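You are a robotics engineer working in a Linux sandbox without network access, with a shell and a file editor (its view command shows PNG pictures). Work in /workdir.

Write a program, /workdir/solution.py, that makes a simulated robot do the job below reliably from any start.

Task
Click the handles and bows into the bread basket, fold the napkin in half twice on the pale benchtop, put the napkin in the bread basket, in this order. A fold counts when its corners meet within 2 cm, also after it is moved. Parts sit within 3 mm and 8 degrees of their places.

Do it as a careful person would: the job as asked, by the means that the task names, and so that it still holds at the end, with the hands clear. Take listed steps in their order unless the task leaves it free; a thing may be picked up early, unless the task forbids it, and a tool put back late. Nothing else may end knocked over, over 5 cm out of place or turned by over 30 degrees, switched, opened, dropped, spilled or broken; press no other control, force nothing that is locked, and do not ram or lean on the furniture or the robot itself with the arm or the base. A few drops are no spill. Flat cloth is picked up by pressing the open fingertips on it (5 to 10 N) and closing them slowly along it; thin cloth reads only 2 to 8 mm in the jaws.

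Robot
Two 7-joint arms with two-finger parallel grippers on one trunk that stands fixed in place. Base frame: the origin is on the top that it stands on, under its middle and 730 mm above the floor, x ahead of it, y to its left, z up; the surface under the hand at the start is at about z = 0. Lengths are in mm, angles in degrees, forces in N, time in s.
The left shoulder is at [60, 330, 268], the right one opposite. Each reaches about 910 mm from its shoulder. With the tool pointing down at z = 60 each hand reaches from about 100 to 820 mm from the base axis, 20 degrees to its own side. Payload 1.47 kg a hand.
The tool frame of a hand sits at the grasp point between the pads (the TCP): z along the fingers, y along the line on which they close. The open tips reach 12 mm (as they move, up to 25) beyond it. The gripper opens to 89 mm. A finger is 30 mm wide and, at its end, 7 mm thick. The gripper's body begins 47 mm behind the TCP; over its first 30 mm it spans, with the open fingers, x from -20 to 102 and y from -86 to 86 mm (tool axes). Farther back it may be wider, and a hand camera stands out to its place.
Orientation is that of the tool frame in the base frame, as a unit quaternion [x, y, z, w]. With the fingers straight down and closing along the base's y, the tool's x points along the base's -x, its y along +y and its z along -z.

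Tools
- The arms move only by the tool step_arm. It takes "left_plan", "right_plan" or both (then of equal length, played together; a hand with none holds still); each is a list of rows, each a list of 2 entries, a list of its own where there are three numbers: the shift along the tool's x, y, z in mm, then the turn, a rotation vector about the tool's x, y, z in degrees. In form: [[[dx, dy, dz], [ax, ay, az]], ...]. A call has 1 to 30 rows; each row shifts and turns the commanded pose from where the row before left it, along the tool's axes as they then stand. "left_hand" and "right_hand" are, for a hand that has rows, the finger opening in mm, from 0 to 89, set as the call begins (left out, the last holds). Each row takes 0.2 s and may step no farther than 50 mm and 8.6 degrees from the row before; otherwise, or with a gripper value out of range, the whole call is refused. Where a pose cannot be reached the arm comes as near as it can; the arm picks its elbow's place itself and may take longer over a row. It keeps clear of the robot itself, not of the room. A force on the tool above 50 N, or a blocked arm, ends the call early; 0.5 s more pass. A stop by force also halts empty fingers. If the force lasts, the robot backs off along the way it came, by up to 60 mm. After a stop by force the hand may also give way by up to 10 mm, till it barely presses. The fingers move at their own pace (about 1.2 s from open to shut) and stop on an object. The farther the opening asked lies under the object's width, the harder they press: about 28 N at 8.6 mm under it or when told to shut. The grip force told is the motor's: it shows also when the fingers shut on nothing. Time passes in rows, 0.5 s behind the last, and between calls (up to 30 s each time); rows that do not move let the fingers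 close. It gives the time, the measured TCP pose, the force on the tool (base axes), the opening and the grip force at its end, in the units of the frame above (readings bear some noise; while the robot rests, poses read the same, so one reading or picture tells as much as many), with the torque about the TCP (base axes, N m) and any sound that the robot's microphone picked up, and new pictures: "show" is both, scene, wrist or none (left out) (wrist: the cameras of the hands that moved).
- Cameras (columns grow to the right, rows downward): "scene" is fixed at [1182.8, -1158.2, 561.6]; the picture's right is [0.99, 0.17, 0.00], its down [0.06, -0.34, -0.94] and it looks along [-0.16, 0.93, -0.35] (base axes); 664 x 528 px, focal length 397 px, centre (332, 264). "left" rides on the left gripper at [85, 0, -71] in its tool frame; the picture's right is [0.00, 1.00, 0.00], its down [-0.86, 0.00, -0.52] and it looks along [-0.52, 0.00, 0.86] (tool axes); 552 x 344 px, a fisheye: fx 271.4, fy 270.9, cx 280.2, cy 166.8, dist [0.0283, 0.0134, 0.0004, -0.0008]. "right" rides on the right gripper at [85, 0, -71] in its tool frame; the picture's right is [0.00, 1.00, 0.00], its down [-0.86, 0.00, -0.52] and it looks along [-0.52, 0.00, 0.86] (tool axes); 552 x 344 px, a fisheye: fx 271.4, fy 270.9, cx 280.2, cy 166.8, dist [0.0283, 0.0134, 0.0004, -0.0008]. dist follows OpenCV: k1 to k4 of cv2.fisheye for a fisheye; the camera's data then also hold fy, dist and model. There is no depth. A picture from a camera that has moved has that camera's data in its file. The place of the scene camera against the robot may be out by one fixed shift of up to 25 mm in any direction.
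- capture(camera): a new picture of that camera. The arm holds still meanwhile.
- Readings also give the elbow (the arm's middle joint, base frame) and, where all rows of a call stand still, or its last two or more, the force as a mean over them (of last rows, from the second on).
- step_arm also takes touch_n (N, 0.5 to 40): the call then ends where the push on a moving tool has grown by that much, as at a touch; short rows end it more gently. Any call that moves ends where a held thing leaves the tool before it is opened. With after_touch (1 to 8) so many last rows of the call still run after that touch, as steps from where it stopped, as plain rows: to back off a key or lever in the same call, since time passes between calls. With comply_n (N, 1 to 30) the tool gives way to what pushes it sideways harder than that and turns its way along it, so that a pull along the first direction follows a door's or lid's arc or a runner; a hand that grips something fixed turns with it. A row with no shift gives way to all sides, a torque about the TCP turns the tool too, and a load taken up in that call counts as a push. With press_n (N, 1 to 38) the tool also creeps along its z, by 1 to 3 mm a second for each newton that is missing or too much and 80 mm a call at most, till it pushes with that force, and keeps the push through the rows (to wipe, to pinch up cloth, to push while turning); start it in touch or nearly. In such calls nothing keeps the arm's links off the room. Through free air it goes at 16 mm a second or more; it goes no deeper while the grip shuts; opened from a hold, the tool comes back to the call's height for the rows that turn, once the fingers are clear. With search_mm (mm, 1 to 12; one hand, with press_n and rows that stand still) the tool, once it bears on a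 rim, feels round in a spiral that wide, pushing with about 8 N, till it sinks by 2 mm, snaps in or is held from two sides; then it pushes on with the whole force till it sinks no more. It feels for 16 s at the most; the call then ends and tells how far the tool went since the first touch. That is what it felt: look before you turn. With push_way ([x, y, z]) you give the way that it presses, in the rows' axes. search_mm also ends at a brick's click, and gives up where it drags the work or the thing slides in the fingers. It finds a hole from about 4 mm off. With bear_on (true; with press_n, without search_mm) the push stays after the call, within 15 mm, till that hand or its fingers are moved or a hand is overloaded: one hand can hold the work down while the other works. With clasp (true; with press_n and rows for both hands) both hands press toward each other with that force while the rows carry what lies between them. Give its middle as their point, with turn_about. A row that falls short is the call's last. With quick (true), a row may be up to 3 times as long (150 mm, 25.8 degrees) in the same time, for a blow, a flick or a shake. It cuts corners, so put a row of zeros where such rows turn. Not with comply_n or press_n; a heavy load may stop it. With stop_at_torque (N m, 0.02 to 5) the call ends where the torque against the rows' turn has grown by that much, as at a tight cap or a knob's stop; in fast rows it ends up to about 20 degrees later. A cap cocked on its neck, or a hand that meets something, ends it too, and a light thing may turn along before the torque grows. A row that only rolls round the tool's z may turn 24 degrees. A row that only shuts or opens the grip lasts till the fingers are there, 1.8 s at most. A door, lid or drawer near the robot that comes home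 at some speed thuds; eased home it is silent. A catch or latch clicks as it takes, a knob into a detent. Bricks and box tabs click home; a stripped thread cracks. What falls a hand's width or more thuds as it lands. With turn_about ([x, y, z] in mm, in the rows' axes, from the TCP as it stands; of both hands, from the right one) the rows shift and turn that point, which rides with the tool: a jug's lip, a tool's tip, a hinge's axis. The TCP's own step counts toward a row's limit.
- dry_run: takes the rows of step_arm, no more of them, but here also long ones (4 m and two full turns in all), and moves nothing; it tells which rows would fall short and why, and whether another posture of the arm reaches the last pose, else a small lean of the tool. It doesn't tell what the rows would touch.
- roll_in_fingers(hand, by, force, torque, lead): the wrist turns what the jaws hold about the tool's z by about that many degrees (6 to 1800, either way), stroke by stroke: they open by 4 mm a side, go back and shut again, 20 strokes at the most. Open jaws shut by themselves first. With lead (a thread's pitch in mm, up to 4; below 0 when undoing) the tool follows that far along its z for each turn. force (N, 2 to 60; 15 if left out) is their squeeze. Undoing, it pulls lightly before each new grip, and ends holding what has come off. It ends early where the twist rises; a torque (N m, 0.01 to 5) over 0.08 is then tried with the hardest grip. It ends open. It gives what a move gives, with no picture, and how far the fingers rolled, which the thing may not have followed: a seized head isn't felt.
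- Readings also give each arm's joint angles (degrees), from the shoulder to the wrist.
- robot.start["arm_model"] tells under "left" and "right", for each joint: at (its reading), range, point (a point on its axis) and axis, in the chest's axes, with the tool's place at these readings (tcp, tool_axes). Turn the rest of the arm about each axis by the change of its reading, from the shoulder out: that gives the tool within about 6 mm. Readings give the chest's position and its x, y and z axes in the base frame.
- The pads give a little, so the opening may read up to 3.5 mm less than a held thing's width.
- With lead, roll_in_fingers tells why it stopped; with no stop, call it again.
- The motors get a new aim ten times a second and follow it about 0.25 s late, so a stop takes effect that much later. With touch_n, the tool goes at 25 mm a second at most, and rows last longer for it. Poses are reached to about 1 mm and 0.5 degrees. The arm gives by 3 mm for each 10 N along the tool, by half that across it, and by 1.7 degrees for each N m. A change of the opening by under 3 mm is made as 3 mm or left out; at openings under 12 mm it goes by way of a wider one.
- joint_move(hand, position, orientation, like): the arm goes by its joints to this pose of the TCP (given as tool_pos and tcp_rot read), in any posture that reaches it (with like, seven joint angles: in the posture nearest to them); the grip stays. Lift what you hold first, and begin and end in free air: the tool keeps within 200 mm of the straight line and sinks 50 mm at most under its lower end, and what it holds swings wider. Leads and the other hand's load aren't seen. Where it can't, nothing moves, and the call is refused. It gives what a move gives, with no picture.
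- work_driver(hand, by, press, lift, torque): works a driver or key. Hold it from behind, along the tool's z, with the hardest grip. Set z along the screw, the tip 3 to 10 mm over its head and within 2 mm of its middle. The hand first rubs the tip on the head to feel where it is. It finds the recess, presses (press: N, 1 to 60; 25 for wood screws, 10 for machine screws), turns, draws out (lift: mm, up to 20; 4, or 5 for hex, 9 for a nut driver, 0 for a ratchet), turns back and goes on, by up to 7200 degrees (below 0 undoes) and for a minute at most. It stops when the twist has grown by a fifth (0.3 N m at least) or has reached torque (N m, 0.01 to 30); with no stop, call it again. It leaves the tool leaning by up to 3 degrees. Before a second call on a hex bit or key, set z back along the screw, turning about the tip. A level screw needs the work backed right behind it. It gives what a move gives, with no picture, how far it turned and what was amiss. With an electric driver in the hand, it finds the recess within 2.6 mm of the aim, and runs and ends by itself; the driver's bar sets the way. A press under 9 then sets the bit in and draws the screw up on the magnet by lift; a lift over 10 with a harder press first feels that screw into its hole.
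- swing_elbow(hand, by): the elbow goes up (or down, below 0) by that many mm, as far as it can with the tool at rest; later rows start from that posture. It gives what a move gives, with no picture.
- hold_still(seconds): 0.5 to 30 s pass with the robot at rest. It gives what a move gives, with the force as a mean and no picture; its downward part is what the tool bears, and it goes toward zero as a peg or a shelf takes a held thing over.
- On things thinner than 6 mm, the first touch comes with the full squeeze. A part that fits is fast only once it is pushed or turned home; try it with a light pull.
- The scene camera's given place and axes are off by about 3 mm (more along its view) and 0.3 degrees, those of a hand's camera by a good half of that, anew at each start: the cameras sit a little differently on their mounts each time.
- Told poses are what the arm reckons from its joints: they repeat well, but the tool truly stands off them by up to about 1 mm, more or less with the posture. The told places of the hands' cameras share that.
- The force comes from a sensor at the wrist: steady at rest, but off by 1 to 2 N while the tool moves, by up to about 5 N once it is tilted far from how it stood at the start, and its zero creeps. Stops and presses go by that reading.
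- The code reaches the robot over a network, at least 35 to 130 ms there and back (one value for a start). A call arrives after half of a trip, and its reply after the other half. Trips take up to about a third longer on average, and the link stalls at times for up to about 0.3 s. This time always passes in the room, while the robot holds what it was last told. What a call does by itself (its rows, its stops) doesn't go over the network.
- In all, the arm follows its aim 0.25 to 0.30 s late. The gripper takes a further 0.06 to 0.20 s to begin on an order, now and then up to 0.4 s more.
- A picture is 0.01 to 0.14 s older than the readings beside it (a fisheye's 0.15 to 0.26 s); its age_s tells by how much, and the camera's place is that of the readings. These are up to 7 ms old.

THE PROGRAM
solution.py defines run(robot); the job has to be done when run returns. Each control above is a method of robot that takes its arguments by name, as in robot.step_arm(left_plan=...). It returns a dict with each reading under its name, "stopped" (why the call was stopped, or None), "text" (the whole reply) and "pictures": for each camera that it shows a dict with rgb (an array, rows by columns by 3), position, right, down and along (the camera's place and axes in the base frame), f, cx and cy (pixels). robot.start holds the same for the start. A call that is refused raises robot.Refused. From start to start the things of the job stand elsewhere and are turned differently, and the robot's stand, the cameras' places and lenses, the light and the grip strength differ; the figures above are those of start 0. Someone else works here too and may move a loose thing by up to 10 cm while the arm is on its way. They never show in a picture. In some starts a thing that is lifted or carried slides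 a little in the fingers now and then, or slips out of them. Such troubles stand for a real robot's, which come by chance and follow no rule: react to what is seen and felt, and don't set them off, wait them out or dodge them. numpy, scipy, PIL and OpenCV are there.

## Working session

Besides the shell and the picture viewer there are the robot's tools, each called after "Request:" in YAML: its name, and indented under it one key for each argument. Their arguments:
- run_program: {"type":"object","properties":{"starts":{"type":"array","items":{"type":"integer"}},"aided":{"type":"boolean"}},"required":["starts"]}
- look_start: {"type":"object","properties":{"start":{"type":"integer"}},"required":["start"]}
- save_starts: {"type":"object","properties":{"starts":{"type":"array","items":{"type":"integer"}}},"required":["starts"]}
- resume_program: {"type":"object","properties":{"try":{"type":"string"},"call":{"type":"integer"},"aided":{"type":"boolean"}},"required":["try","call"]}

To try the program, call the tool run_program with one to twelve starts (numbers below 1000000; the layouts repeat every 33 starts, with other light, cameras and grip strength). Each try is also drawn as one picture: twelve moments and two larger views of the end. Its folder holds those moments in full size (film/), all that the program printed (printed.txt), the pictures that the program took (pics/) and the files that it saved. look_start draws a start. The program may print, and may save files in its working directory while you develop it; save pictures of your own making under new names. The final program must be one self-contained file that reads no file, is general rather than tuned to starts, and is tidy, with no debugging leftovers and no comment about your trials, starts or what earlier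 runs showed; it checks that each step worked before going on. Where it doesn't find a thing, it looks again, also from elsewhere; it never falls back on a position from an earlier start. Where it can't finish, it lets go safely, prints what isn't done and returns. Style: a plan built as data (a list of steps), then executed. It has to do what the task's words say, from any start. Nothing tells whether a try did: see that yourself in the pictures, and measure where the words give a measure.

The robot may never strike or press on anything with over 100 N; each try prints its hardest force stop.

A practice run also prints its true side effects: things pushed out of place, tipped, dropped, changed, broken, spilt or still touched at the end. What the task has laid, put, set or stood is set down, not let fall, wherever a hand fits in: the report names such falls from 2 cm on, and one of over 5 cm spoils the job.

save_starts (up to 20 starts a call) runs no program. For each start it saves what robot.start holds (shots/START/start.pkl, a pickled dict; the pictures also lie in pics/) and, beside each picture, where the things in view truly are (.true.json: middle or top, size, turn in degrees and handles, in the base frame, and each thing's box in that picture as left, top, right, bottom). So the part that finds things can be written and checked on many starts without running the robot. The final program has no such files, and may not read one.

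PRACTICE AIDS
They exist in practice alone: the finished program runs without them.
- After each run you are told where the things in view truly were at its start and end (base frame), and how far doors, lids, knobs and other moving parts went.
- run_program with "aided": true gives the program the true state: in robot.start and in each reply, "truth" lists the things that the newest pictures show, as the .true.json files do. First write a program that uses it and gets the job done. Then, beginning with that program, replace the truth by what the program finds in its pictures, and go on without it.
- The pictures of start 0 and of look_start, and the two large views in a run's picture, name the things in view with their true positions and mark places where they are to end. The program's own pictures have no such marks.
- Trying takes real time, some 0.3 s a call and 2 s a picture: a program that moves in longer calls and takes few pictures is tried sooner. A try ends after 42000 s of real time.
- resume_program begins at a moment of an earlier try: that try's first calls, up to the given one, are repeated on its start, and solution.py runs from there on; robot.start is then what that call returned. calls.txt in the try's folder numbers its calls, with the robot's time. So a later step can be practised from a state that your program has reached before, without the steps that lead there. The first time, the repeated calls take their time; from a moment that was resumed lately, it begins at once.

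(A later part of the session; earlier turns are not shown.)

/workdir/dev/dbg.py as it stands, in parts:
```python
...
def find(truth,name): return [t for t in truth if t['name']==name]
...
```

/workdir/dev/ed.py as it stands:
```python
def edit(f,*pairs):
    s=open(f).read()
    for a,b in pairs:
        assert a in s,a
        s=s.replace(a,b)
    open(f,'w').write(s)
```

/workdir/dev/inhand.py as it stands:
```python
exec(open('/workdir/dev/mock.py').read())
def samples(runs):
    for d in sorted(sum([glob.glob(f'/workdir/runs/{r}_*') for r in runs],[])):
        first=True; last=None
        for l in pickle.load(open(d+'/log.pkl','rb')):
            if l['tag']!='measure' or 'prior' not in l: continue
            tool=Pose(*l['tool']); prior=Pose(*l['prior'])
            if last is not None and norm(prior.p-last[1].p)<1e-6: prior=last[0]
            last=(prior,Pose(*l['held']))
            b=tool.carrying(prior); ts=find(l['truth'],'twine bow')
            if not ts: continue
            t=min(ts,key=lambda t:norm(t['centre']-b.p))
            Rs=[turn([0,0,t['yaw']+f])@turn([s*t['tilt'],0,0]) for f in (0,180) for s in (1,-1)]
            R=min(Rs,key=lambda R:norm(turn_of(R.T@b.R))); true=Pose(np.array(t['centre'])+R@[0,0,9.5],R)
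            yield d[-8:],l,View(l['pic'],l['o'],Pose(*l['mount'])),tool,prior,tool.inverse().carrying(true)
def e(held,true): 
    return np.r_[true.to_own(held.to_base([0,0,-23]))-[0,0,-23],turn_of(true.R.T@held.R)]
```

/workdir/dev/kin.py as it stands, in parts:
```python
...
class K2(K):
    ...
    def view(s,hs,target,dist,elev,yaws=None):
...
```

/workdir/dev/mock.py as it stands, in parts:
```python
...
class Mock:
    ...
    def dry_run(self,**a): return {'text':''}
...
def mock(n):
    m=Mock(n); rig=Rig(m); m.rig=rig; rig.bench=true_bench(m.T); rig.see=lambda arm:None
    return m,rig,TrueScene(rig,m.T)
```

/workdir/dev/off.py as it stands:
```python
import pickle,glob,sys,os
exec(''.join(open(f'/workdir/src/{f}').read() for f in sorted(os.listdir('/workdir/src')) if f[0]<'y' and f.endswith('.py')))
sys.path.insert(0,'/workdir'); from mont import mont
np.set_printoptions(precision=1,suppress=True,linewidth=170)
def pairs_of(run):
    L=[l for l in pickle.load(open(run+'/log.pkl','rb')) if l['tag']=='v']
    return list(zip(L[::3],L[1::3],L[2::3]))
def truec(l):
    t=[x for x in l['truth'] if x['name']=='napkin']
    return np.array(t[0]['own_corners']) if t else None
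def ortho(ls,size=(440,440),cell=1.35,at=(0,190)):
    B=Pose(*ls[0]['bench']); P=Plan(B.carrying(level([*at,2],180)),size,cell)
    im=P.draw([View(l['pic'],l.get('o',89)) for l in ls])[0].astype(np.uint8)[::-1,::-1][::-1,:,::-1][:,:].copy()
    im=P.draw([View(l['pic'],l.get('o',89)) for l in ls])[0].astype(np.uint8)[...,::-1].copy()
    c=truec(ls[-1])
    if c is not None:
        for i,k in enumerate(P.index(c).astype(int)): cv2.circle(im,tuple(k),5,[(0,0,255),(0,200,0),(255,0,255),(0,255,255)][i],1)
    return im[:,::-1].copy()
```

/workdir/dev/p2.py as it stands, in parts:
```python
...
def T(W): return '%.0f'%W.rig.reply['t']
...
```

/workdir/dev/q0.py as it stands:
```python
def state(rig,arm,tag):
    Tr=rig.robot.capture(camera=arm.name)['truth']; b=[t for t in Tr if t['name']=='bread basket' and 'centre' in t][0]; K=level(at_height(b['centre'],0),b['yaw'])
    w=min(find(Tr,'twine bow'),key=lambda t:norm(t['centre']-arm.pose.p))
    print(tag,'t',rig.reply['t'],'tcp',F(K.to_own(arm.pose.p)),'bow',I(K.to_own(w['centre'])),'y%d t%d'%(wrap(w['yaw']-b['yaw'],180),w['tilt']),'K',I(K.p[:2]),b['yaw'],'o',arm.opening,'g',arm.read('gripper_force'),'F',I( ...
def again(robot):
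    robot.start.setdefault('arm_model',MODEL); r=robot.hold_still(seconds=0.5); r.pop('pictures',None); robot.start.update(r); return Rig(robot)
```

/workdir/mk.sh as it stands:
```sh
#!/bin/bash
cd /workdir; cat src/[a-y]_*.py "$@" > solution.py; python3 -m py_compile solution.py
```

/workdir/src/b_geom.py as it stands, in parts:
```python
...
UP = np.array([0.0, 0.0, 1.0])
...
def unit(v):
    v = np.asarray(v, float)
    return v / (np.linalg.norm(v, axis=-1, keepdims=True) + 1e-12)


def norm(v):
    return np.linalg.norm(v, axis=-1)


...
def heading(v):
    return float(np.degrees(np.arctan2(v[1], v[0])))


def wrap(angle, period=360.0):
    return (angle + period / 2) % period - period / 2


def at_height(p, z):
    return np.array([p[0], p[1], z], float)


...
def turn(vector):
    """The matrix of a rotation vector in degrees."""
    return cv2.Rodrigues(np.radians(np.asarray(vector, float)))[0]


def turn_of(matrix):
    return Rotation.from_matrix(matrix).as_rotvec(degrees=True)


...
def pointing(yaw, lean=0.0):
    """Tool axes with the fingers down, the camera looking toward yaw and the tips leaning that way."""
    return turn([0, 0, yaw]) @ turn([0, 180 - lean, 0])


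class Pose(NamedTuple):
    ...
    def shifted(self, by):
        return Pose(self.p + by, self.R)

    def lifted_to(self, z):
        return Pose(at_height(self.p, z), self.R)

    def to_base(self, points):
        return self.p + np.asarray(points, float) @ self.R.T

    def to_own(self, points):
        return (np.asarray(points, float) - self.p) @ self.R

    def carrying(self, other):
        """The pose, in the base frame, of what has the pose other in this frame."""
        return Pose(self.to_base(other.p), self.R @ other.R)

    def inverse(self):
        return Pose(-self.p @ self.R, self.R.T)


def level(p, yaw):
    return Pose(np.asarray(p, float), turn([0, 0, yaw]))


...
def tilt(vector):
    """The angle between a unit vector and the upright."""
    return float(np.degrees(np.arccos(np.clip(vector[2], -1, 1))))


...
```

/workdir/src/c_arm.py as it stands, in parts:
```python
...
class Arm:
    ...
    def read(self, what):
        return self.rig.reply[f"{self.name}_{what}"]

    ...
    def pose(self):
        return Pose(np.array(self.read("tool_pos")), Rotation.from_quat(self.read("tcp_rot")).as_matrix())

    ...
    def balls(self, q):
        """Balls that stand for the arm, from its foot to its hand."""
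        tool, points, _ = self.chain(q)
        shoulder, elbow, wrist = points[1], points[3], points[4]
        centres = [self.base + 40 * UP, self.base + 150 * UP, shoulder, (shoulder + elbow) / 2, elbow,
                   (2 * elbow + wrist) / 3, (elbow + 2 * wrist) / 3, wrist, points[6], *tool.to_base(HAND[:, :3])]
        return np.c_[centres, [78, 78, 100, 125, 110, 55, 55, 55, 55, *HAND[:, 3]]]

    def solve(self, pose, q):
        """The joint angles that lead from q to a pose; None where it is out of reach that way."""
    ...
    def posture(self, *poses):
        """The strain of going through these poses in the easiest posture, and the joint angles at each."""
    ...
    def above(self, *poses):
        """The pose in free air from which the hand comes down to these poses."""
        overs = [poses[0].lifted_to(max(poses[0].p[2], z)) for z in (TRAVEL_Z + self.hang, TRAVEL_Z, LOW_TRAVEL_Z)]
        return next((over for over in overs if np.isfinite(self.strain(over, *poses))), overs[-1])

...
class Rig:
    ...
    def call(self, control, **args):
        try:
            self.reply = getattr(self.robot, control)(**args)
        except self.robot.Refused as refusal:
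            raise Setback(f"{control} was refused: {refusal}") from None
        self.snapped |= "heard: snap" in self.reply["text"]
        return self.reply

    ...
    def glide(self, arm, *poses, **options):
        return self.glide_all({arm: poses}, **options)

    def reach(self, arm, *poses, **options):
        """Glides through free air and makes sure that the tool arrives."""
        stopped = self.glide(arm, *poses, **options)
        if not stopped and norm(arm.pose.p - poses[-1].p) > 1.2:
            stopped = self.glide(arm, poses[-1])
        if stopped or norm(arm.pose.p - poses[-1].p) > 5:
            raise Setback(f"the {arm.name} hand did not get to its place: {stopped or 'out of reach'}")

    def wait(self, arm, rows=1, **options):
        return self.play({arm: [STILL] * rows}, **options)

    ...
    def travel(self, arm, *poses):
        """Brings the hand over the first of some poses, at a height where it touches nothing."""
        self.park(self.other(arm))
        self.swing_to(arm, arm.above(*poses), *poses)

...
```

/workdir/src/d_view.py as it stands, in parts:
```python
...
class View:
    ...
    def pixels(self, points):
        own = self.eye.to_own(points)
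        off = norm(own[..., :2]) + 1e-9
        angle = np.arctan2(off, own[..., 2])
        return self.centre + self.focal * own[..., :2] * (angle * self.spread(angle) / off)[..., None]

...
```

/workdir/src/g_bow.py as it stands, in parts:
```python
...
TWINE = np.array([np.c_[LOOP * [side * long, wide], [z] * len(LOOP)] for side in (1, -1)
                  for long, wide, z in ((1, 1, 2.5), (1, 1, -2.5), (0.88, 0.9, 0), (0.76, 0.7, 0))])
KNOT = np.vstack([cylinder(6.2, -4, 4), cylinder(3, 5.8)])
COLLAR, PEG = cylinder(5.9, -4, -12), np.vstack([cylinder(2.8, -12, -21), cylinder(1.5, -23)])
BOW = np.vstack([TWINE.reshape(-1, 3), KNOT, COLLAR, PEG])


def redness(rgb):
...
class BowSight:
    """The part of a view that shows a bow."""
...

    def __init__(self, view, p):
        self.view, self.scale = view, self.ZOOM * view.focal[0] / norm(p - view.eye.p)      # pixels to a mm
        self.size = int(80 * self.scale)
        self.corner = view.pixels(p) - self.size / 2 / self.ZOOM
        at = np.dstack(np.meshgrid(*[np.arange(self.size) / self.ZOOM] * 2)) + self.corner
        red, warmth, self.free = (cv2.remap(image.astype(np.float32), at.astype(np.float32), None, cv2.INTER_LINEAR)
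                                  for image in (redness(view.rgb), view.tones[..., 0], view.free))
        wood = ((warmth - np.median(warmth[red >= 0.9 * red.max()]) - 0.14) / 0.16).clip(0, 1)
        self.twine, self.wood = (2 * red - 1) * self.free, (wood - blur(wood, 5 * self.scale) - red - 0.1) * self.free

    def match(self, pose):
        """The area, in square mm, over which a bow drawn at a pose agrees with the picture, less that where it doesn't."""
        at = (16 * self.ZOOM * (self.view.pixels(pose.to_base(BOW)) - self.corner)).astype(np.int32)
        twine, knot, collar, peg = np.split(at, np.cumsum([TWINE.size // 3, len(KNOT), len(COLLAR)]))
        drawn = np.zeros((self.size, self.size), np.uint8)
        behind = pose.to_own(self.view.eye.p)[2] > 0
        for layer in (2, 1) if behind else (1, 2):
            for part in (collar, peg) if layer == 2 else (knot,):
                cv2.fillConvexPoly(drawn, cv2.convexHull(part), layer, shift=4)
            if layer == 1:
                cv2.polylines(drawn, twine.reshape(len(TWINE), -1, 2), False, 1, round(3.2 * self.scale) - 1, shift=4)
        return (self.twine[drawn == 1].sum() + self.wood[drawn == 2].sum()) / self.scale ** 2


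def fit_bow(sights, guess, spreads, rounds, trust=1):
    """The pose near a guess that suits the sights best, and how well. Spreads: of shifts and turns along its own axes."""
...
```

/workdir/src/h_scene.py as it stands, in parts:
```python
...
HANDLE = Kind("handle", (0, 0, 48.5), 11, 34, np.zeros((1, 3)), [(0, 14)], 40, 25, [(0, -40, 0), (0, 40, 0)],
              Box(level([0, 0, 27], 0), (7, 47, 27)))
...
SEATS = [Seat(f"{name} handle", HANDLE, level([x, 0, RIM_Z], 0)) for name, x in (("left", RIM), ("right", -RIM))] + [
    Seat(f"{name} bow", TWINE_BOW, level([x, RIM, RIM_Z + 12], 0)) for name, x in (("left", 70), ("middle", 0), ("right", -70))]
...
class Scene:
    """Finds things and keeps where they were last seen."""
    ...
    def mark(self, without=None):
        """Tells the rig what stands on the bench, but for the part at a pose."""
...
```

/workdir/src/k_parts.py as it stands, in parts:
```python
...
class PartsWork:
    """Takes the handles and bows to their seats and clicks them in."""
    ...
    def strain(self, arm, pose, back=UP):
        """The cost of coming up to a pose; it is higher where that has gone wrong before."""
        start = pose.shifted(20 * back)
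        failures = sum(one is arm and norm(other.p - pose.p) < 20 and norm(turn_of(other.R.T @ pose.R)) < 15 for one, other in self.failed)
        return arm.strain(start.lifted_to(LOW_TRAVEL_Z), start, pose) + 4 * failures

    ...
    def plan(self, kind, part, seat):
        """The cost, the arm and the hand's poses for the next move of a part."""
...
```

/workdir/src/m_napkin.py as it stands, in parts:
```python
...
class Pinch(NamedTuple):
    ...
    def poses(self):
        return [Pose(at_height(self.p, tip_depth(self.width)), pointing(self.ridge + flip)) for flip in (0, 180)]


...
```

View /tmp/m.png

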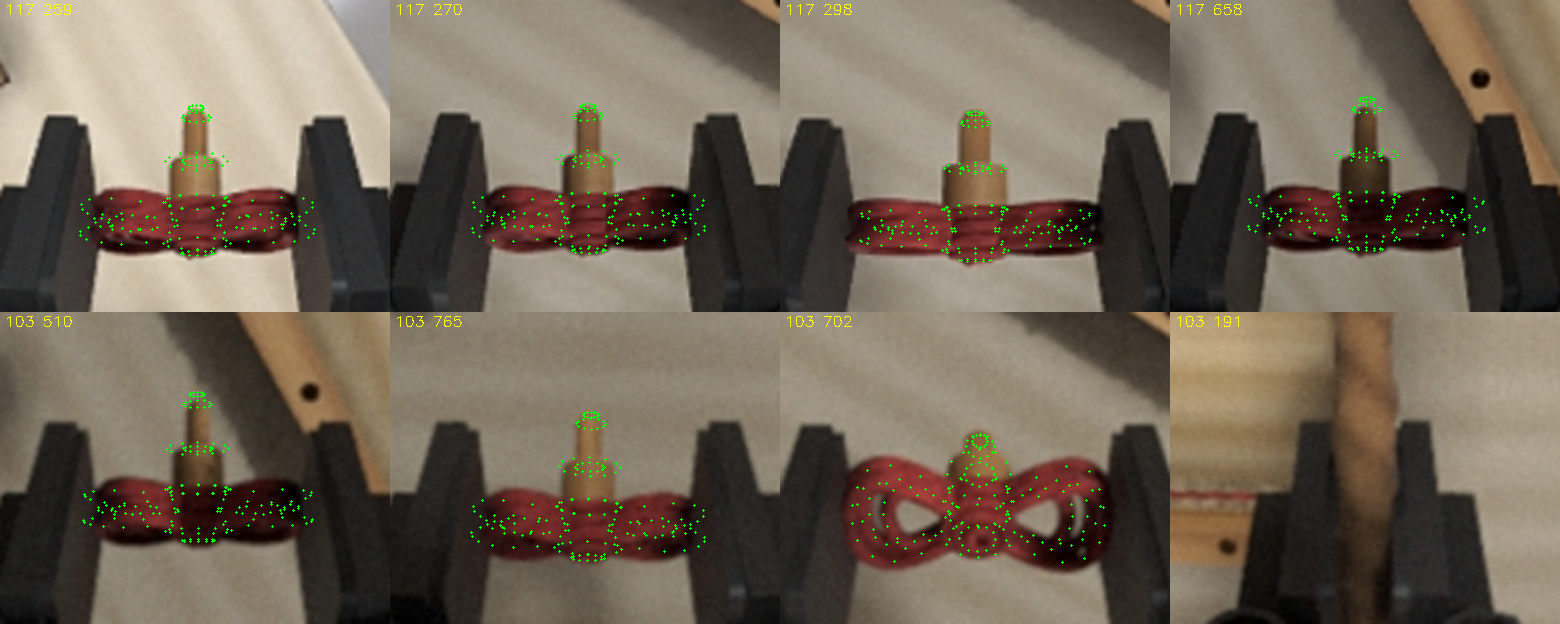

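```bash
cd /workdir && sed -n '62,82p' runs/095_start119/calls.txt | cut -c1-260; grep -c . runs/095_start117/calls.txt; sed -n '560,575p' runs/095_start117/calls.txt | cut -c1-200; cat dev/q0.py
```

```text
62 110.1 s step_arm
63 110.2 s capture
64 111.4 s joint_move
65 112.5 s joint_move
66 113.8 s step_arm
67 115.6 s joint_move
68 116.6 s step_arm
69 116.7 s capture
70 118.1 s step_arm
71 118.1 s capture
72 120.4 s joint_move
73 121.8 s step_arm
74 121.8 s capture
75 123.1 s joint_move
76 124.2 s joint_move
77 125.6 s step_arm
78 127.8 s joint_move
79 128.8 s step_arm
80 128.8 s capture
81 130.2 s step_arm
82 131.2 s step_arm
604
560 874.9 s step_arm
561 875.0 s capture
562 879.4 s joint_move
563 880.5 s step_arm
564 880.5 s capture
565 881.8 s step_arm
566 882.6 s step_arm
567 884.1 s joint_move
568 885.1 s step_arm
569 885.2 s capture
570 886.4 s step_arm
571 887.2 s step_arm
572 891.7 s joint_move
573 893.0 s step_arm
574 893.0 s capture
575 894.7 s step_arm
def state(rig,arm,tag):
    Tr=rig.robot.capture(camera=arm.name)['truth']; b=[t for t in Tr if t['name']=='bread basket' and 'centre' in t][0]; K=level(at_height(b['centre'],0),b['yaw'])
    w=min(find(Tr,'twine bow'),key=lambda t:norm(t['centre']-arm.pose.p))
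    print(tag,'t',rig.reply['t'],'tcp',F(K.to_own(arm.pose.p)),'bow',I(K.to_own(w['centre'])),'y%d t%d'%(wrap(w['yaw']-b['yaw'],180),w['tilt']),'K',I(K.p[:2]),b['yaw'],'o',arm.opening,'g',arm.read('gripper_force'),'F',I(arm.force),[x[-70:] for x in extra(rig.reply)])
def again(robot):
    robot.start.setdefault('arm_model',MODEL); r=robot.hold_still(seconds=0.5); r.pop('pictures',None); robot.start.update(r); return Rig(robot)
```

```bash
cd /workdir && grep -n "MODEL" dev/*.py | cut -c1-120 | head -5; cat > /tmp/a.py <<'E'
exec(open('/workdir/dev/mock.py').read())
L=pickle.load(open('/workdir/runs/095_start119/log.pkl','rb'))
m,rig,ts=mock(119%33); sc=Scene(rig); sc.board,sc.basket=ts.board,ts.basket; sc.mark()
W=PartsWork(sc); part=sc.board.carrying(sc.racked[0]); c,arm,poses=W.plan(HANDLE,part,SEATS[0])
print(c,arm.name,[(p.p.round(),round(tilt(-p.R[:,2])),round(heading(p.R[:,1]))) for p in poses])
P=poses[1]; arm.hang=50; st=P.shifted(20*UP); ov=arm.above(st,P); s,q=arm.posture(ov,st,P); print(ov.p,s,np.degrees(q).round(), arm.base, np.degrees(arm.limits).round().tolist())
E
python3 /tmp/a.py; sed -n '83,100p' runs/095_start119/calls.txt | cut -d' ' -f4 | tr '\n' ' '; grep -c dry_run runs/095_start119/calls.txt
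```

```text
dev/dbg.py:31:MODEL={'left': {'at': [27.25, 6.54, 11.41, 88.71, -1.3, 84.89, -141.3], 'range': [[-175.0, 175.0], [-116.0
dev/dbg.py:33:    robot.start.setdefault('arm_model',MODEL)
dev/h1.py:3:    robot.start.setdefault('arm_model',MODEL); r=robot.hold_still(seconds=0.5); r.pop('pictures',None); robo
dev/q0.py:6:    robot.start.setdefault('arm_model',MODEL); r=robot.hold_still(seconds=0.5); r.pop('pictures',None); robo
dev/ts.py:21:    robot.start.setdefault('arm_model',MODEL); r=robot.hold_still(seconds=0.5); r.pop('pictures',None); rob
2.6629944606757485 right [(array([ 378., -449.,   81.]), 20, -94), (array([301., 358., 105.]), 20, 90)]
[301.2 357.5 150. ] 1.7526046428622797 [[ 77.  59.  -1.  43. -20.  74. -99.]
 [ 77.  59.  -1.  47. -20.  71. -98.]
 [ 77.  60.  -1.  48. -20.  68. -97.]] [  59.7 -330.1    0. ] [[-175.0, 175.0], [-116.0, 118.0], [-175.0, 175.0], [-3.0, 181.0], [-175.0, 175.0], [-95.0, 178.0], [-175.0, 175.0]]
capture joint_move step_arm step_arm capture joint_move joint_move step_arm joint_move step_arm step_arm capture step_arm step_arm capture joint_move step_arm capture 1
```

```bash
cd /workdir && cat > dev/q5.py <<'E'
def run(robot):
    rig=again(robot); arm=rig.arms[1]; print(arm.pose.p,np.degrees(arm.joints).round())
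    for z,yaw in ((150,0),(125,0)):
      for y in (300,330,345,357,370):
        P=Pose(np.array([301.,y,z]),turn([20,0,0])@pointing(0)); q=arm.posture(P)[1]
        R=Pose(np.array([301.,y,z]),turn([0,0,90])@pointing(90,0))
        for P in (P,):
            rows=rig.rows({arm:[P]},4000,360)[arm]; t=robot.dry_run(right_plan=rows)['text']
            print(z,y,q and np.degrees(q[0]).round(),t[:150].replace('\n',' '))
    for y in (357,345,330,300):
        P=Pose(np.array([301.,y,150]),turn([20,0,0])@pointing(0)); q=arm.posture(P)[1]
        try: rig.call('joint_move',hand='right',position=P.p.tolist(),orientation=Rotation.from_matrix(P.R).as_quat().tolist(),like=np.degrees(q[0]).tolist()); print(y,'ok',np.degrees(arm.joints).round()); break
        except Exception as e: print(y,str(e)[:300])
E
./mk.sh dev/dbg.py dev/plog.py dev/q0.py dev/q5.py && echo ok
```

```text
ok
```

Request:
resume_program:
  try: "095_start119"
  call: 74
  aided: true

```text
start 119: the program ran to its end; ended at 125 s after 12 calls; force stops 0; side effects: bb handle1 is still touched; picture: runs/096_start119/film.png
truly, at the start (base frame, mm): rope handle middle [370.0, -499.0, 44.0], turned 86.0 degrees; rope handle middle [374.0, -449.0, 44.0], turned 86.0 degrees; twine bow middle [415.0, -258.0, 16.0], turned -160.0 degrees; twine bow middle [417.0, -341.0, 25.0], turned 86.0 degrees; twine bow middle [346.0, -246.0, 10.0], turned -64.0 degrees; napkin middle [241.0, -78.0, 14.0], its own corners [[370.0, -173.0, 1.0], [303.0, -131.0, 1.0], [110.0, 34.0, 1.0], [184.0, -138.0, 1.0]], 29% lying open; pale benchtop top [120.0, -70.0, 0.0], turned 90.0 degrees; bread basket top [305.0, 240.0, 5.0], turned 90.0 degrees; handle board middle [378.0, -389.0, 11.0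], turned 86.0 degrees; bread basket middle [305.0, 240.0, 23.0], turned 90.0 degrees
truly, at the end (base frame, mm): rope handle middle [370.0, -499.0, 44.0], turned 86.0 degrees; rope handle middle [292.0, 370.0, 116.0], turned -90.0 degrees; twine bow middle [415.0, -258.0, 16.0], turned -160.0 degrees; twine bow middle [417.0, -341.0, 25.0], turned 86.0 degrees; twine bow middle [346.0, -246.0, 10.0], turned -64.0 degrees; napkin middle [241.0, -78.0, 14.0], its own corners [[370.0, -173.0, 1.0], [303.0, -131.0, 1.0], [110.0, 34.0, 1.0], [184.0, -138.0, 1.0]], 29% lying open; pale benchtop top [120.0, -70.0, 0.0], turned 90.0 degrees; bread basket top [305.0, 240.0, 5.0], turned 90.0 degrees; bread basket middle [305.0, 240.0, 23.0], turned 90.0 degrees
[334.9 306.3 162.3] [ 60.  41.   3.  74.  16.  57. -65.]
150 300 [  67.   32.    1.   93.   12.   38. -121.] every row is in reach
150 330 [  68.   37.    1.   84.   11.   41. -119.] every row is in reach
150 345 [  68.   40.    1.   79.   10.   43. -118.] every row is in reach
150 357 [  69.   43.    0.   75.   10.   44. -117.] every row is in reach
150 370 [  69.   46.    0.   70.    9.   46. -116.] every row is in reach
125 300 [  67.   34.    1.   94.   13.   34. -122.] every row is in reach
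125 330 [  68.   39.    1.   85.   11.   38. -119.] every row is in reach
125 345 [  68.   42.    1.   80.   11.   40. -118.] every row is in reach
125 357 [  69.   44.    1.   76.   10.   41. -117.] every row is in reach
125 370 [  69.   47.    1.   71.    9.   43. -116.] every row is in reach
357 ok [  67.   43.    3.   75.    7.   44. -115.]
```

```bash
cd /workdir && cat > dev/q5.py <<'E'
def run(robot):
    rig=again(robot); arm=rig.arms[1]
    for lean in (20,-20):
     for z in (150,105):
      for y in (330,345,357,370):
        P=Pose(np.array([301.,y,z]),pointing(0,lean)); q=arm.posture(P)[1]
        rows=rig.rows({arm:[P]},4000,360)[arm]; t=robot.dry_run(right_plan=rows)['text']
        print(lean,z,y,q and np.degrees(q[0]).round(),t[:110].replace('\n',' '))
    for y in (357,350,345,330,300):
        P=Pose(np.array([301.,y,150]),pointing(0,20)); q=arm.posture(P)[1]
        try: rig.call('joint_move',hand='right',position=P.p.tolist(),orientation=Rotation.from_matrix(P.R).as_quat().tolist(),like=np.degrees(q[0]).tolist()); print(y,'ok',np.degrees(arm.joints).round()); break
        except Exception as e: print(y,str(e)[:300])
E
./mk.sh dev/dbg.py dev/plog.py dev/q0.py dev/q5.py && echo ok
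```

```text
ok
```

Request:
resume_program:
  try: "095_start119"
  call: 74
  aided: true

```text
start 119: the program ran to its end; ended at 124 s after 22 calls; force stops 0; side effects: bb handle1 is still touched; picture: runs/097_start119/film.png
truly, at the start (base frame, mm): rope handle middle [370.0, -499.0, 44.0], turned 86.0 degrees; rope handle middle [374.0, -449.0, 44.0], turned 86.0 degrees; twine bow middle [415.0, -258.0, 16.0], turned -160.0 degrees; twine bow middle [417.0, -341.0, 25.0], turned 86.0 degrees; twine bow middle [346.0, -246.0, 10.0], turned -64.0 degrees; napkin middle [241.0, -78.0, 14.0], its own corners [[370.0, -173.0, 1.0], [303.0, -131.0, 1.0], [110.0, 34.0, 1.0], [184.0, -138.0, 1.0]], 29% lying open; pale benchtop top [120.0, -70.0, 0.0], turned 90.0 degrees; bread basket top [305.0, 240.0, 5.0], turned 90.0 degrees; handle board middle [378.0, -389.0, 11.0], turned 86.0 degrees; bread basket middle [305.0, 240.0, 23.0], turned 90.0 degrees
truly, at the end (base frame, mm): rope handle middle [370.0, -499.0, 44.0], turned 86.0 degrees; rope handle middle [325.0, 324.0, 131.0], turned -150.0 degrees; twine bow middle [415.0, -258.0, 16.0], turned -160.0 degrees; twine bow middle [417.0, -341.0, 25.0], turned 86.0 degrees; napkin middle [241.0, -78.0, 14.0], its own corners [[370.0, -173.0, 1.0], [303.0, -131.0, 1.0], [110.0, 34.0, 1.0], [184.0, -138.0, 1.0]], 29% lying open; pale benchtop top [120.0, -70.0, 0.0], turned 90.0 degrees; bread basket top [305.0, 240.0, 5.0], turned 90.0 degrees; bread basket middle [305.0, 240.0, 23.0], turned 90.0 degrees
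d would fall short: row 1 (row 1: the arm would meet the other arm; short by 4.0 mm and 7.0 degrees; 
20 150 345 [ 76.  53.  -1.  53. -20.  70. -97.] right hand would fall short: row 1 (row 1: the arm would meet the other arm; short by 7.0 mm and 9.0 degrees; 
20 150 357 [ 77.  59.  -1.  43. -20.  74. -99.] right hand would fall short: row 1 (row 1: the arm would meet the other arm; short by 10.0 mm and 11.0 degrees
20 150 370 None right hand would fall short: row 1 (row 1: the arm would meet the other arm; short by 14.0 mm and 13.0 degrees
20 105 330 [ 76.  51.  -1.  65. -21.  61. -95.] right hand would fall short: row 1 (row 1: the arm would meet the other arm; short by 11.0 mm and 11.0 degrees
20 105 345 [ 76.  55.  -1.  57. -21.  64. -96.] right hand would fall short: row 1 (row 1: the arm would meet the other arm; short by 15.0 mm and 14.0 degrees
20 105 357 [ 77.  60.  -1.  49. -20.  68. -97.] right hand would fall short: row 1 (row 1: the arm would meet the other arm; short by 19.0 mm and 16.0 degrees
20 105 370 None right hand would fall short: row 1 (row 1: the arm would meet the other arm; short by 16.0 mm and 12.0 degrees
-20 150 330 None right hand would fall short: row 1 (row 1: the arm is stretched; short by 11.0 mm and 15.0 degrees; no clear p
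-20 150 345 None right hand would fall short: row 1 (row 1: the arm is stretched; short by 19.0 mm and 21.0 degrees; no clear p
-20 150 357 None right hand would fall short: row 1 (row 1: the arm is stretched; short by 26.0 mm and 24.0 degrees; no clear p
-20 150 370 None right hand would fall short: row 1 (row 1: the arm is stretched; short by 35.0 mm and 28.0 degrees; no clear p
-20 105 330 None right hand would fall short: row 1 (row 1: the arm is stretched; short by 13.0 mm and 12.0 degrees; no clear p
-20 105 345 None right hand would fall short: row 1 (row 1: the arm is stretched; short by 22.0 mm and 18.0 degrees; no clear p
-20 105 357 None right hand would fall short: row 1 (row 1: the arm is stretched; short by 31.0 mm and 22.0 degrees; no clear p
-20 105 370 None right hand would fall short: row 1 (row 1: the arm is stretched; short by 39.0 mm and 25.0 degrees; no clear p
357 joint_move was refused: it found no way there; nothing moved
350 joint_move was refused: it found no way there; nothing moved
345 joint_move was refused: it found no way there; nothing moved
330 joint_move was refused: it found no way there; nothing moved
300 joint_move was refused: it found no way there; nothing moved
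```

```bash
cd /workdir && cat > dev/q5.py <<'E'
def run(robot):
    rig=again(robot); arm=rig.arms[1]; o=rig.arms[0]; rng=np.random.default_rng(0); out=[]; print(np.degrees(o.joints).round())
    while len(out)<150:
        P=Pose(np.array([rng.uniform(120,380),rng.uniform(60,380),rng.uniform(30,200)]),pointing(rng.uniform(-60,180),rng.uniform(-45,40))); q=arm.solve(P,arm.joints)
        if q is None or abs(q[5])<0.3: continue
        B=arm.balls(q); O=o.balls(o.joints); g=norm(B[4:,None,:3]-O[:4,:3])-B[4:,None,3]-O[:4,3]
        if not -30<g[:,:3].min()<70: continue
        t=robot.dry_run(right_plan=rig.rows({arm:[P]},4000,360)[arm])['text']
        out.append((g,t,q,P.p))
    pickle.dump(out,open('out.pkl','wb'))
E
./mk.sh dev/dbg.py dev/plog.py dev/q0.py dev/q5.py && echo ok
```

```text
ok
```

Request:
resume_program:
  try: "095_start119"
  call: 74
  aided: true

```text
start 119: the program ran to its end; ended at 133 s after 151 calls; force stops 0; side effects: bb handle1 is still touched; picture: runs/098_start119/film.png
truly, at the start (base frame, mm): rope handle middle [370.0, -499.0, 44.0], turned 86.0 degrees; rope handle middle [374.0, -449.0, 44.0], turned 86.0 degrees; twine bow middle [415.0, -258.0, 16.0], turned -160.0 degrees; twine bow middle [417.0, -341.0, 25.0], turned 86.0 degrees; twine bow middle [346.0, -246.0, 10.0], turned -64.0 degrees; napkin middle [241.0, -78.0, 14.0], its own corners [[370.0, -173.0, 1.0], [303.0, -131.0, 1.0], [110.0, 34.0, 1.0], [184.0, -138.0, 1.0]], 29% lying open; pale benchtop top [120.0, -70.0, 0.0], turned 90.0 degrees; bread basket top [305.0, 240.0, 5.0], turned 90.0 degrees; handle board middle [378.0, -389.0, 11.0], turned 86.0 degrees; bread basket middle [305.0, 240.0, 23.0], turned 90.0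 degrees
truly, at the end (base frame, mm): rope handle middle [370.0, -499.0, 44.0], turned 86.0 degrees; rope handle middle [325.0, 324.0, 131.0], turned -150.0 degrees; twine bow middle [415.0, -258.0, 16.0], turned -160.0 degrees; twine bow middle [417.0, -341.0, 25.0], turned 86.0 degrees; napkin middle [241.0, -78.0, 14.0], its own corners [[370.0, -173.0, 1.0], [303.0, -131.0, 1.0], [110.0, 34.0, 1.0], [184.0, -138.0, 1.0]], 29% lying open; pale benchtop top [120.0, -70.0, 0.0], turned 90.0 degrees; bread basket top [305.0, 240.0, 5.0], turned 90.0 degrees; bread basket middle [305.0, 240.0, 23.0], turned 90.0 degrees
[-73.  23.  -2.  78.   1.  79.  -1.]
```

```bash
cd /workdir && python3 - <<'E'
import pickle,numpy as np,re,collections
o=pickle.load(open('runs/098_start119/out.pkl','rb'))
rows=collections.defaultdict(list)
for g,t,q,p in o:
    g=g[:,:3]; i=np.unravel_index(g.argmin(),g.shape); k='meet' if 'other arm' in t[:120] else 'ok' if 'every row' in t else 'x'
    rows[(int(i[0])+4,int(i[1]),k)].append(int(g.min()))
for k in sorted(rows): print(k,sorted(rows[k]))
E
```

```text
(7, 2, 'meet') [-20, -20, -19, -18, -6, 0, 2, 5, 13, 17, 20, 30, 33, 61, 63]
(7, 2, 'ok') [43, 51]
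(8, 1, 'meet') [-15, -10]
(8, 2, 'meet') [-27, -25, -21, -21, -17, -16, -9, -6, -6, -1, 0, 1, 3, 5, 8, 9, 11, 12, 26, 32, 36, 37, 42, 56]
(8, 2, 'ok') [-21, 23, 27, 29, 33, 33, 34, 39, 39, 40, 40, 41, 41, 44, 46, 46, 47, 48, 52, 52, 56, 56, 56, 58, 59, 68, 68, 69, 69]
(8, 2, 'x') [42]
(9, 2, 'meet') [12, 55]
(10, 1, 'meet') [-28, -12, -4]
(10, 1, 'ok') [30, 66]
(10, 2, 'meet') [7, 9, 16, 17, 23, 35, 39, 42, 47, 49, 68]
(10, 2, 'ok') [23, 32, 44]
(11, 1, 'meet') [-27, -8]
(11, 2, 'ok') [40]
(12, 0, 'meet') [-29, -19]
(12, 1, 'meet') [-22, -21, 3]
(12, 1, 'ok') [-12, -10, -4, 29, 32, 36, 38, 39, 39, 41, 41, 47, 53, 60, 68]
(12, 1, 'x') [-24]
(12, 2, 'meet') [-10, -10, -5, 0, 2, 8, 10, 11, 16, 17, 17, 18, 45, 49]
(12, 2, 'ok') [27, 29, 31, 31, 32, 32, 40, 43, 44, 46, 49, 51, 68, 68]
(13, 0, 'meet') [22]
(13, 0, 'x') [-15, -3]
(13, 1, 'meet') [27]
```

```bash
cd /workdir && python3 - <<'E'
exec(open('dev/ed.py').read())
edit('src/g_bow.py',("""    def __init__(self, view, p):
        self.view,""","""    def __init__(self, view, p, length=BOW_LENGTH):
        self.shape = BOW * [length / BOW_LENGTH, 1, 1]      # it gives in a grip
        self.view,"""),("self.view.pixels(pose.to_base(BOW))","self.view.pixels(pose.to_base(self.shape))"),
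("BOW = np.vstack([TWINE.reshape(-1, 3), KNOT, COLLAR, PEG])\n","BOW = np.vstack([TWINE.reshape(-1, 3), KNOT, COLLAR, PEG])\nBOW_LENGTH = 46.7\n"))
E
cat > /tmp/a.py <<'E'
exec(open('/workdir/dev/inhand.py').read())
S=[s for s in samples(['085','092','095']) if s[1]['o']>30 and norm(s[5].p-s[4].p)<9]
print(len(S))
def rep(name,E): E=np.array(E); print(name,'mean',E.mean(0).round(1),'sd',E.std(0).round(1),'tipxy max',np.sort(norm(E[:,:2]))[-5:].round(1))
rep('prior',[e(p,t) for _,l,v,tool,p,t in S])
for sp,tr in (((1,2.5,2.5,4,2,2),6),((1,3,3,6,2,2),2),((1,4,4,10,2,2),1)):
    E=[];M=[]
    for _,l,v,tool,p,t in S:
        b=tool.carrying(Pose(p.p*[1,0,1],p.R)); b,m=fit_bow([BowSight(v,b.p,l['o'])],b,sp,300,trust=tr); E.append(e(tool.inverse().carrying(b),t)); M.append(m)
    rep(str(sp),E); print(np.sort(M)[[0,1,2,len(M)//2]].round())
E
python3 /tmp/a.py
```

```text
59
prior mean [ 0.1 -0.2 -0.2 -0.5 -0.6  0.7] sd [0.8 1.1 1.2 2.3 2.7 3.7] tipxy max [2.7 2.7 2.8 2.9 3.5]
(1, 2.5, 2.5, 4, 2, 2) mean [ 0.2  0.6 -0.4  0.8 -0.6  0.7] sd [0.9 1.1 0.9 2.8 2.4 3.8] tipxy max [3.4 3.4 3.5 3.5 3.6]
[166. 248. 260. 314.]
(1, 3, 3, 6, 2, 2) mean [ 0.2  1.1 -0.4  1.4 -0.5  0.8] sd [0.9 1.8 1.1 4.  2.3 3.9] tipxy max [3.7 3.8 4.7 5.  5.6]
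[169. 251. 265. 317.]
(1, 4, 4, 10, 2, 2) mean [ 0.2  1.6 -0.5  1.6 -0.4  1. ] sd [0.9 2.3 1.2 4.6 2.2 3.8] tipxy max [5.6 5.7 6.  6.2 8.1]
[172. 254. 266. 319.]
```

```bash
cd /workdir && cat > /tmp/a.py <<'E'
exec(open('/workdir/dev/inhand.py').read())
S=[s for s in samples(['085','092','095']) if s[1]['o']>30 and norm(s[5].p-s[4].p)<9]
rng=np.random.default_rng(0)
for add in (0,2.5):
  E=[]
  for _,l,v,tool,p,t in S:
    b=tool.carrying(Pose(p.p*[1,0,1],p.R)); b,m=fit_bow([BowSight(v,b.p,min(46.7,l['o']+add))],b,(1,4,4,10,2,2),300,trust=1); T=tool.carrying(t)
    los=unit(T.p-v.eye.p); up=np.cross(los,tool.R[:,1]); d=b.p-T.p; d2=b.to_base([0,0,-23])-T.to_base([0,0,-23])
    E.append([abs(los@T.R[:,2]),l['o'],d@los,d@up,d2@los,d2@up,turn_of(T.R.T@b.R)[0]*np.sign(T.R[:,0]@tool.R[:,1])])
  E=np.array(E)
  for name,m in (('edge-on',E[:,0]<0.3),('oblique',(E[:,0]>=0.3)&(E[:,1]<44)),('full',E[:,1]>44)): print(add,name,m.sum(),E[m,2:].mean(0).round(1),E[m,2:].std(0).round(1))
E
python3 /tmp/a.py
```

```text
0 edge-on 24 [ 2.7 -0.5  0.9 -0.8  4.6] [3.1 0.6 3.8 0.7 4.6]
0 oblique 33 [ 0.9 -0.   1.2 -0.1 -1. ] [1.5 0.7 1.5 0.9 3.2]
0 full 3 [ 3.5 -0.6  3.7  0.1 -1.3] [1.6 0.3 0.9 0.5 3.8]
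2.5 edge-on 24 [ 3.3 -0.5  1.5 -0.8  4.4] [3.4 0.6 4.  0.8 4.5]
2.5 oblique 33 [ 3.1 -0.1  3.8  0.2 -1.9] [3.3 0.7 4.  1.6 5.6]
2.5 full 3 [ 3.5 -0.6  3.7  0.1 -1.3] [1.6 0.3 0.9 0.5 3.8]
```

```bash
cd /workdir && cat > /tmp/a.py <<'E'
exec(open('/workdir/dev/off.py').read())
L=pickle.load(open('/workdir/runs/095_start103/log.pkl','rb')); last=None
for e in L:
    b=[t for t in e['truth'] if t['name']=='bread basket' and 'centre' in t]
    if b and e['t']>505:
        K=level(at_height(b[0]['centre'],0),b[0]['yaw']); s=[(K.to_own(t['centre']).round().astype(int).tolist(),int(wrap(t['yaw']-b[0]['yaw'],180)),t['tilt']) for t in e['truth'] if t['name']=='twine bow' and abs(t['centre'][2]-50)<6]
        s=str(s)
        if s!=last: print(round(e['t']),b[0]['yaw'],s)
        last=s
E
python3 /tmp/a.py | head -14
```

```text
507 89.0 []
591 90.0 [([71, 117, 49], -11, 0)]
654 90.0 [([1, 118, 50], 15, 0), ([71, 117, 49], -11, 0)]
696 89.0 [([69, 117, 49], -10, 0)]
731 89.0 [([0, 117, 49], -1, 0)]
733 89.0 [([0, 117, 49], -1, 0), ([70, 117, 49], -11, 0)]
794 89.0 [([0, 118, 49], -1, 0), ([70, 117, 49], -11, 0)]
```

```bash
cd /workdir && grep -n " 73[0-9]\.[0-9] s" runs/095_start103/calls.txt | head -3; cat > dev/q5.py <<'E'
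def run(robot):
    rig=again(robot); arm=rig.arms[0]; rig.bench=level([570,-120,0],90); K=level([349,186,0],89)
    Tr=robot.capture(camera='scene')['truth']; b=[t for t in Tr if t['name']=='bread basket' and 'centre' in t][0]; K=level(at_height(b['centre'],0),b['yaw']); print(K.p,b['yaw'])
    p=K.to_base([70,117.5,58])
    c,arm,P=min(((a.strain(P.lifted_to(150),P),a,P) for a in rig.arms for yaw in (b['yaw']+90,b['yaw']-90) for l in (0,-20,20) for R in [pointing(yaw,l)] for P in [Pose(p-16*R[:,2],R)]),key=lambda x:x[0]); print(c,arm.name,tilt(-P.R[:,2]))
    rig.travel(arm,P); rig.reach(arm,P.lifted_to(110),opening=62); state(rig,arm,'above'); rig.glide(arm,P,stride=4,touch_n=4); state(rig,arm,'at')
    rig.wait(arm,2,opening=0); state(rig,arm,'shut'); print(arm.read('moment'))
    for a in (8,-16):
        rig.glide(arm,Pose(arm.pose.p,turn([0,0,a])@arm.pose.R),swing=2); state(rig,arm,'turn%d'%a); print(arm.read('moment'))
    rig.glide(arm,Pose(arm.pose.p,P.R),swing=2); rig.wait(arm,2,opening=62); state(rig,arm,'open')
E
./mk.sh dev/dbg.py dev/plog.py dev/q0.py dev/q5.py && echo ok
```

```text
419:419 731.4 s step_arm
420:420 731.5 s capture
421:421 733.2 s step_arm
ok
```

Request:
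resume_program:
  try: "095_start103"
  call: 420
  aided: true

```text
start 103: the program crashed; ended at 755 s after 7 calls; force stops 0; side effects: bb bow1 on the floor; picture: runs/099_start103/film.png
truly, at the start (base frame, mm): rope handle middle [411.0, -567.0, 44.0], turned 91.0 degrees; rope handle middle [409.0, -517.0, 44.0], turned 91.0 degrees; twine bow middle [339.0, -362.0, 17.0], turned -45.0 degrees; twine bow middle [473.0, -417.0, 19.0], turned -103.0 degrees; twine bow middle [445.0, -322.0, 19.0], turned -47.0 degrees; napkin middle [241.0, -151.0, 15.0], its own corners [[370.0, -219.0, 1.0], [311.0, -204.0, 1.0], [131.0, -47.0, 1.0], [212.0, -187.0, 7.0]], 24% lying open; pale benchtop top [170.0, -120.0, 0.0], turned 90.0 degrees; bread basket top [355.0, 190.0, 5.0], turned 90.0 degrees; bread basket middle [355.0, 190.0, 23.0], turned 90.0 degrees
truly, at the end (base frame, mm): rope handle middle [343.0, 77.0, 68.0], turned 89.0 degrees; rope handle middle [346.0, 312.0, 68.0], turned 89.0 degrees; twine bow middle [509.0, -169.0, 8.0], turned 15.0 degrees; twine bow middle [200.0, -814.0, -719.0], turned 66.0 degrees; twine bow middle [477.0, -109.0, 14.0], turned 49.0 degrees; napkin middle [241.0, -151.0, 15.0], its own corners [[370.0, -219.0, 1.0], [311.0, -204.0, 1.0], [131.0, -47.0, 1.0], [212.0, -187.0, 7.0]], 24% lying open; pale benchtop top [170.0, -120.0, 0.0], turned 90.0 degrees; bread basket top [345.0, 195.0, 5.0], turned 89.0 degrees; bread basket middle [345.0, 195.0, 23.0], turned 89.0 degrees; dyed twine ball middle [-55.0, 445.0, 31.0], turned -50.0 degrees; winder base middle [-115.0, 245.0, 37.0], turned 90.0 degrees
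[345. 195.   0.] 89.0
0.10535203491047188 right 0.0
Traceback (most recent call last):
  File "solution.py", line 1905, in run
    rig.travel(arm,P); rig.reach(arm,P.lifted_to(110),opening=62); state(rig,arm,'above'); rig.glide(arm,P,stride=4,touch_n=4); state(rig,arm,'at')
    ~~~~~~~~~~^^^^^^^
  File "solution.py", line 454, in travel
    self.swing_to(arm, arm.above(*poses), *poses)
    ~~~~~~~~~~~~~^^^^^^^^^^^^^^^^^^^^^^^^^^^^^^^^
  File "solution.py", line 421, in swing_to
    raise Setback(f"the {arm.name} arm finds no way to {pose.p.round()}")
<run_path>.Setback: the right arm finds no way to [229. 267. 190.]
```

```bash
cd /workdir && grep -n " 28[0-4]\.[0-9] s" runs/095_start99/calls.txt | head -3; sed -i 's/level(\[570,-120,0\],90)/level([559,36,0],135)/' dev/q5.py; ./mk.sh dev/dbg.py dev/plog.py dev/q0.py dev/q5.py && echo ok
```

```text
170:170 284.0 s joint_move
ok
```

Request:
resume_program:
  try: "095_start99"
  call: 170
  aided: true

```text
start 99: the program crashed; ended at 285 s after 2 calls; force stops 0; side effects: none; picture: runs/100_start99/film.png
truly, at the start (base frame, mm): rope handle middle [727.0, -399.0, 44.0], turned 127.0 degrees; rope handle middle [697.0, -359.0, 44.0], turned 127.0 degrees; twine bow middle [600.0, -175.0, 10.0], turned -1.0 degrees; twine bow middle [540.0, -291.0, 14.0], turned -55.0 degrees; twine bow middle [633.0, -356.0, 19.0], turned -54.0 degrees; napkin middle [361.0, -149.0, 13.0], its own corners [[512.0, -134.0, 2.0], [431.0, -145.0, 1.0], [192.0, -148.0, 1.0], [344.0, -217.0, 1.0]], 29% lying open; pale benchtop top [276.0, -247.0, 0.0], turned 135.0 degrees; bread basket top [187.0, 103.0, 5.0], turned 135.0 degrees; bread basket middle [187.0, 103.0, 23.0], turned 135.0 degrees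; wound flower pot middle [283.0, -657.0, 38.0], turned 135.0 degrees; handle board middle [661.0, -311.0, 11.0], turned 127.0 degrees
truly, at the end (base frame, mm): rope handle middle [268.0, 14.0, 68.0], turned 135.0 degrees; rope handle middle [103.0, 182.0, 68.0], turned -45.0 degrees; twine bow middle [53.0, 65.0, 49.0], turned -43.0 degrees; twine bow middle [540.0, -291.0, 14.0], turned -55.0 degrees; twine bow middle [633.0, -356.0, 19.0], turned -54.0 degrees; napkin middle [361.0, -149.0, 13.0], its own corners [[512.0, -134.0, 2.0], [431.0, -145.0, 1.0], [192.0, -148.0, 1.0], [344.0, -217.0, 1.0]], 29% lying open; pale benchtop top [276.0, -247.0, 0.0], turned 135.0 degrees; bread basket top [186.0, 98.0, 5.0], turned 135.0 degrees; handle board middle [661.0, -311.0, 11.0], turned 127.0 degrees; wound flower pot middle [283.0, -657.0, 38.0], turned 135.0 degrees
Traceback (most recent call last):
  File "solution.py", line 1902, in run
    Tr=robot.capture(camera='scene')['truth']; b=[t for t in Tr if t['name']=='bread basket' and 'centre' in t][0]; K=level(at_height(b['centre'],0),b['yaw']); print(K.p,b['yaw'])
                                                 ~~~~~~~~~~~~~~~~~~~~~~~~~~~~~~~~~~~~~~~~~~~~~~~~~~~~~~~~~~~~~~^^^
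IndexError: list index out of range
```

```bash
cd /workdir && cat > dev/q5.py <<'E'
def st(rig,arm,tag):
    Tr=rig.robot.capture(camera=arm.name)['truth']; w=min(find(Tr,'twine bow'),key=lambda t:norm(t['centre']-arm.pose.p))
    print(tag,w['centre'],w['yaw'],[(t.get('top'),t['yaw']) for t in find(Tr,'bread basket')][:1],arm.opening,arm.read('moment'))
@guarded
def run(robot):
    rig=again(robot); rig.bench=level([559,36,0],135); p=np.array([53.5,65.5,58]); y0=135
    c,arm,P=min(((a.strain(P.lifted_to(150),P),a,P) for a in rig.arms for yaw in (y0+90,y0-90) for l in (0,-20,20) for R in [pointing(yaw,l)] for P in [Pose(p-16*R[:,2],R)]),key=lambda x:x[0])
    rig.travel(arm,P); rig.reach(arm,P.lifted_to(110),opening=62); rig.glide(arm,P,stride=4,touch_n=4); st(rig,arm,'at')
    rig.wait(arm,2,opening=0); st(rig,arm,'shut')
    for a in (4,4,-16):
        rig.glide(arm,Pose(arm.pose.p,turn([0,0,a])@arm.pose.R),swing=2); st(rig,arm,'turn%d'%a)
    rig.wait(arm,2,opening=62); st(rig,arm,'open')
E
./mk.sh dev/dbg.py dev/plog.py dev/q0.py dev/q5.py && grep -n "def find(\|def guarded" -A2 dev/dbg.py | cut -c1-150
```

```text
12:def find(truth,name): return [t for t in truth if t['name']==name]
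13-def true_basket(truth):
14-    t=[t for t in truth if t['name']=='bread basket' and 'centre' in t][0]
--
58:def guarded(fn):
59-    def run(robot):
60-        try: fn(robot)
```

Request:
resume_program:
  try: "095_start99"
  call: 170
  aided: true

```text
start 99: the program ran to its end; ended at 302 s after 16 calls; force stops 0; side effects: none; picture: runs/101_start99/film.png
truly, at the start (base frame, mm): rope handle middle [727.0, -399.0, 44.0], turned 127.0 degrees; rope handle middle [697.0, -359.0, 44.0], turned 127.0 degrees; twine bow middle [600.0, -175.0, 10.0], turned -1.0 degrees; twine bow middle [540.0, -291.0, 14.0], turned -55.0 degrees; twine bow middle [633.0, -356.0, 19.0], turned -54.0 degrees; napkin middle [361.0, -149.0, 13.0], its own corners [[512.0, -134.0, 2.0], [431.0, -145.0, 1.0], [192.0, -148.0, 1.0], [344.0, -217.0, 1.0]], 29% lying open; pale benchtop top [276.0, -247.0, 0.0], turned 135.0 degrees; bread basket top [187.0, 103.0, 5.0], turned 135.0 degrees; bread basket middle [187.0, 103.0, 23.0], turned 135.0 degrees; wound flower pot middle [283.0, -657.0, 38.0], turned 135.0 degrees; handle board middle [661.0, -311.0, 11.0], turned 127.0 degrees
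truly, at the end (base frame, mm): rope handle middle [263.0, -4.0, 68.0], turned 130.0 degrees; rope handle middle [113.0, 177.0, 68.0], turned -50.0 degrees; twine bow middle [53.0, 66.0, 49.0], turned -49.0 degrees; twine bow middle [540.0, -291.0, 14.0], turned -55.0 degrees; twine bow middle [633.0, -356.0, 19.0], turned -54.0 degrees; napkin middle [361.0, -149.0, 13.0], its own corners [[512.0, -134.0, 2.0], [431.0, -145.0, 1.0], [192.0, -148.0, 1.0], [344.0, -217.0, 1.0]], 29% lying open; pale benchtop top [276.0, -247.0, 0.0], turned 135.0 degrees; bread basket top [188.0, 87.0, 5.0], turned 130.0 degrees; bread basket middle [188.0, 87.0, 23.0], turned 130.0 degrees; dyed twine ball middle [-283.0, -7.0, 31.0], turned -5.0 degrees; winder base middle [-184.0, -191.0, 37.0], turned 135.0 degrees; large twine ball middle [-350.0, -96.0, 38.0], turned -5.0 degrees
at [53.0, 65.0, 49.0] -43.0 [([186.0, 98.0, 5.0], 135.0)] 61.6 [0.02, 0.09, -0.04]
shut [53.0, 65.0, 49.0] -43.0 [([186.0, 98.0, 5.0], 135.0)] 46.8 [0.04, 0.12, -0.05]
turn4 [54.0, 65.0, 49.0] -41.0 [([185.0, 104.0, 5.0], 137.0)] 46.8 [0.0, 0.18, -0.35]
turn4 [53.0, 64.0, 49.0] -38.0 [([182.0, 110.0, 5.0], 140.0)] 46.8 [0.06, 0.23, -0.33]
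turn-16 [53.0, 66.0, 49.0] -49.0 [([188.0, 87.0, 5.0], 130.0)] 46.8 [0.03, 0.15, 0.2]
open [53.0, 66.0, 49.0] -49.0 [([188.0, 87.0, 5.0], 130.0)] 62.4 [0.03, 0.11, -0.05]
```

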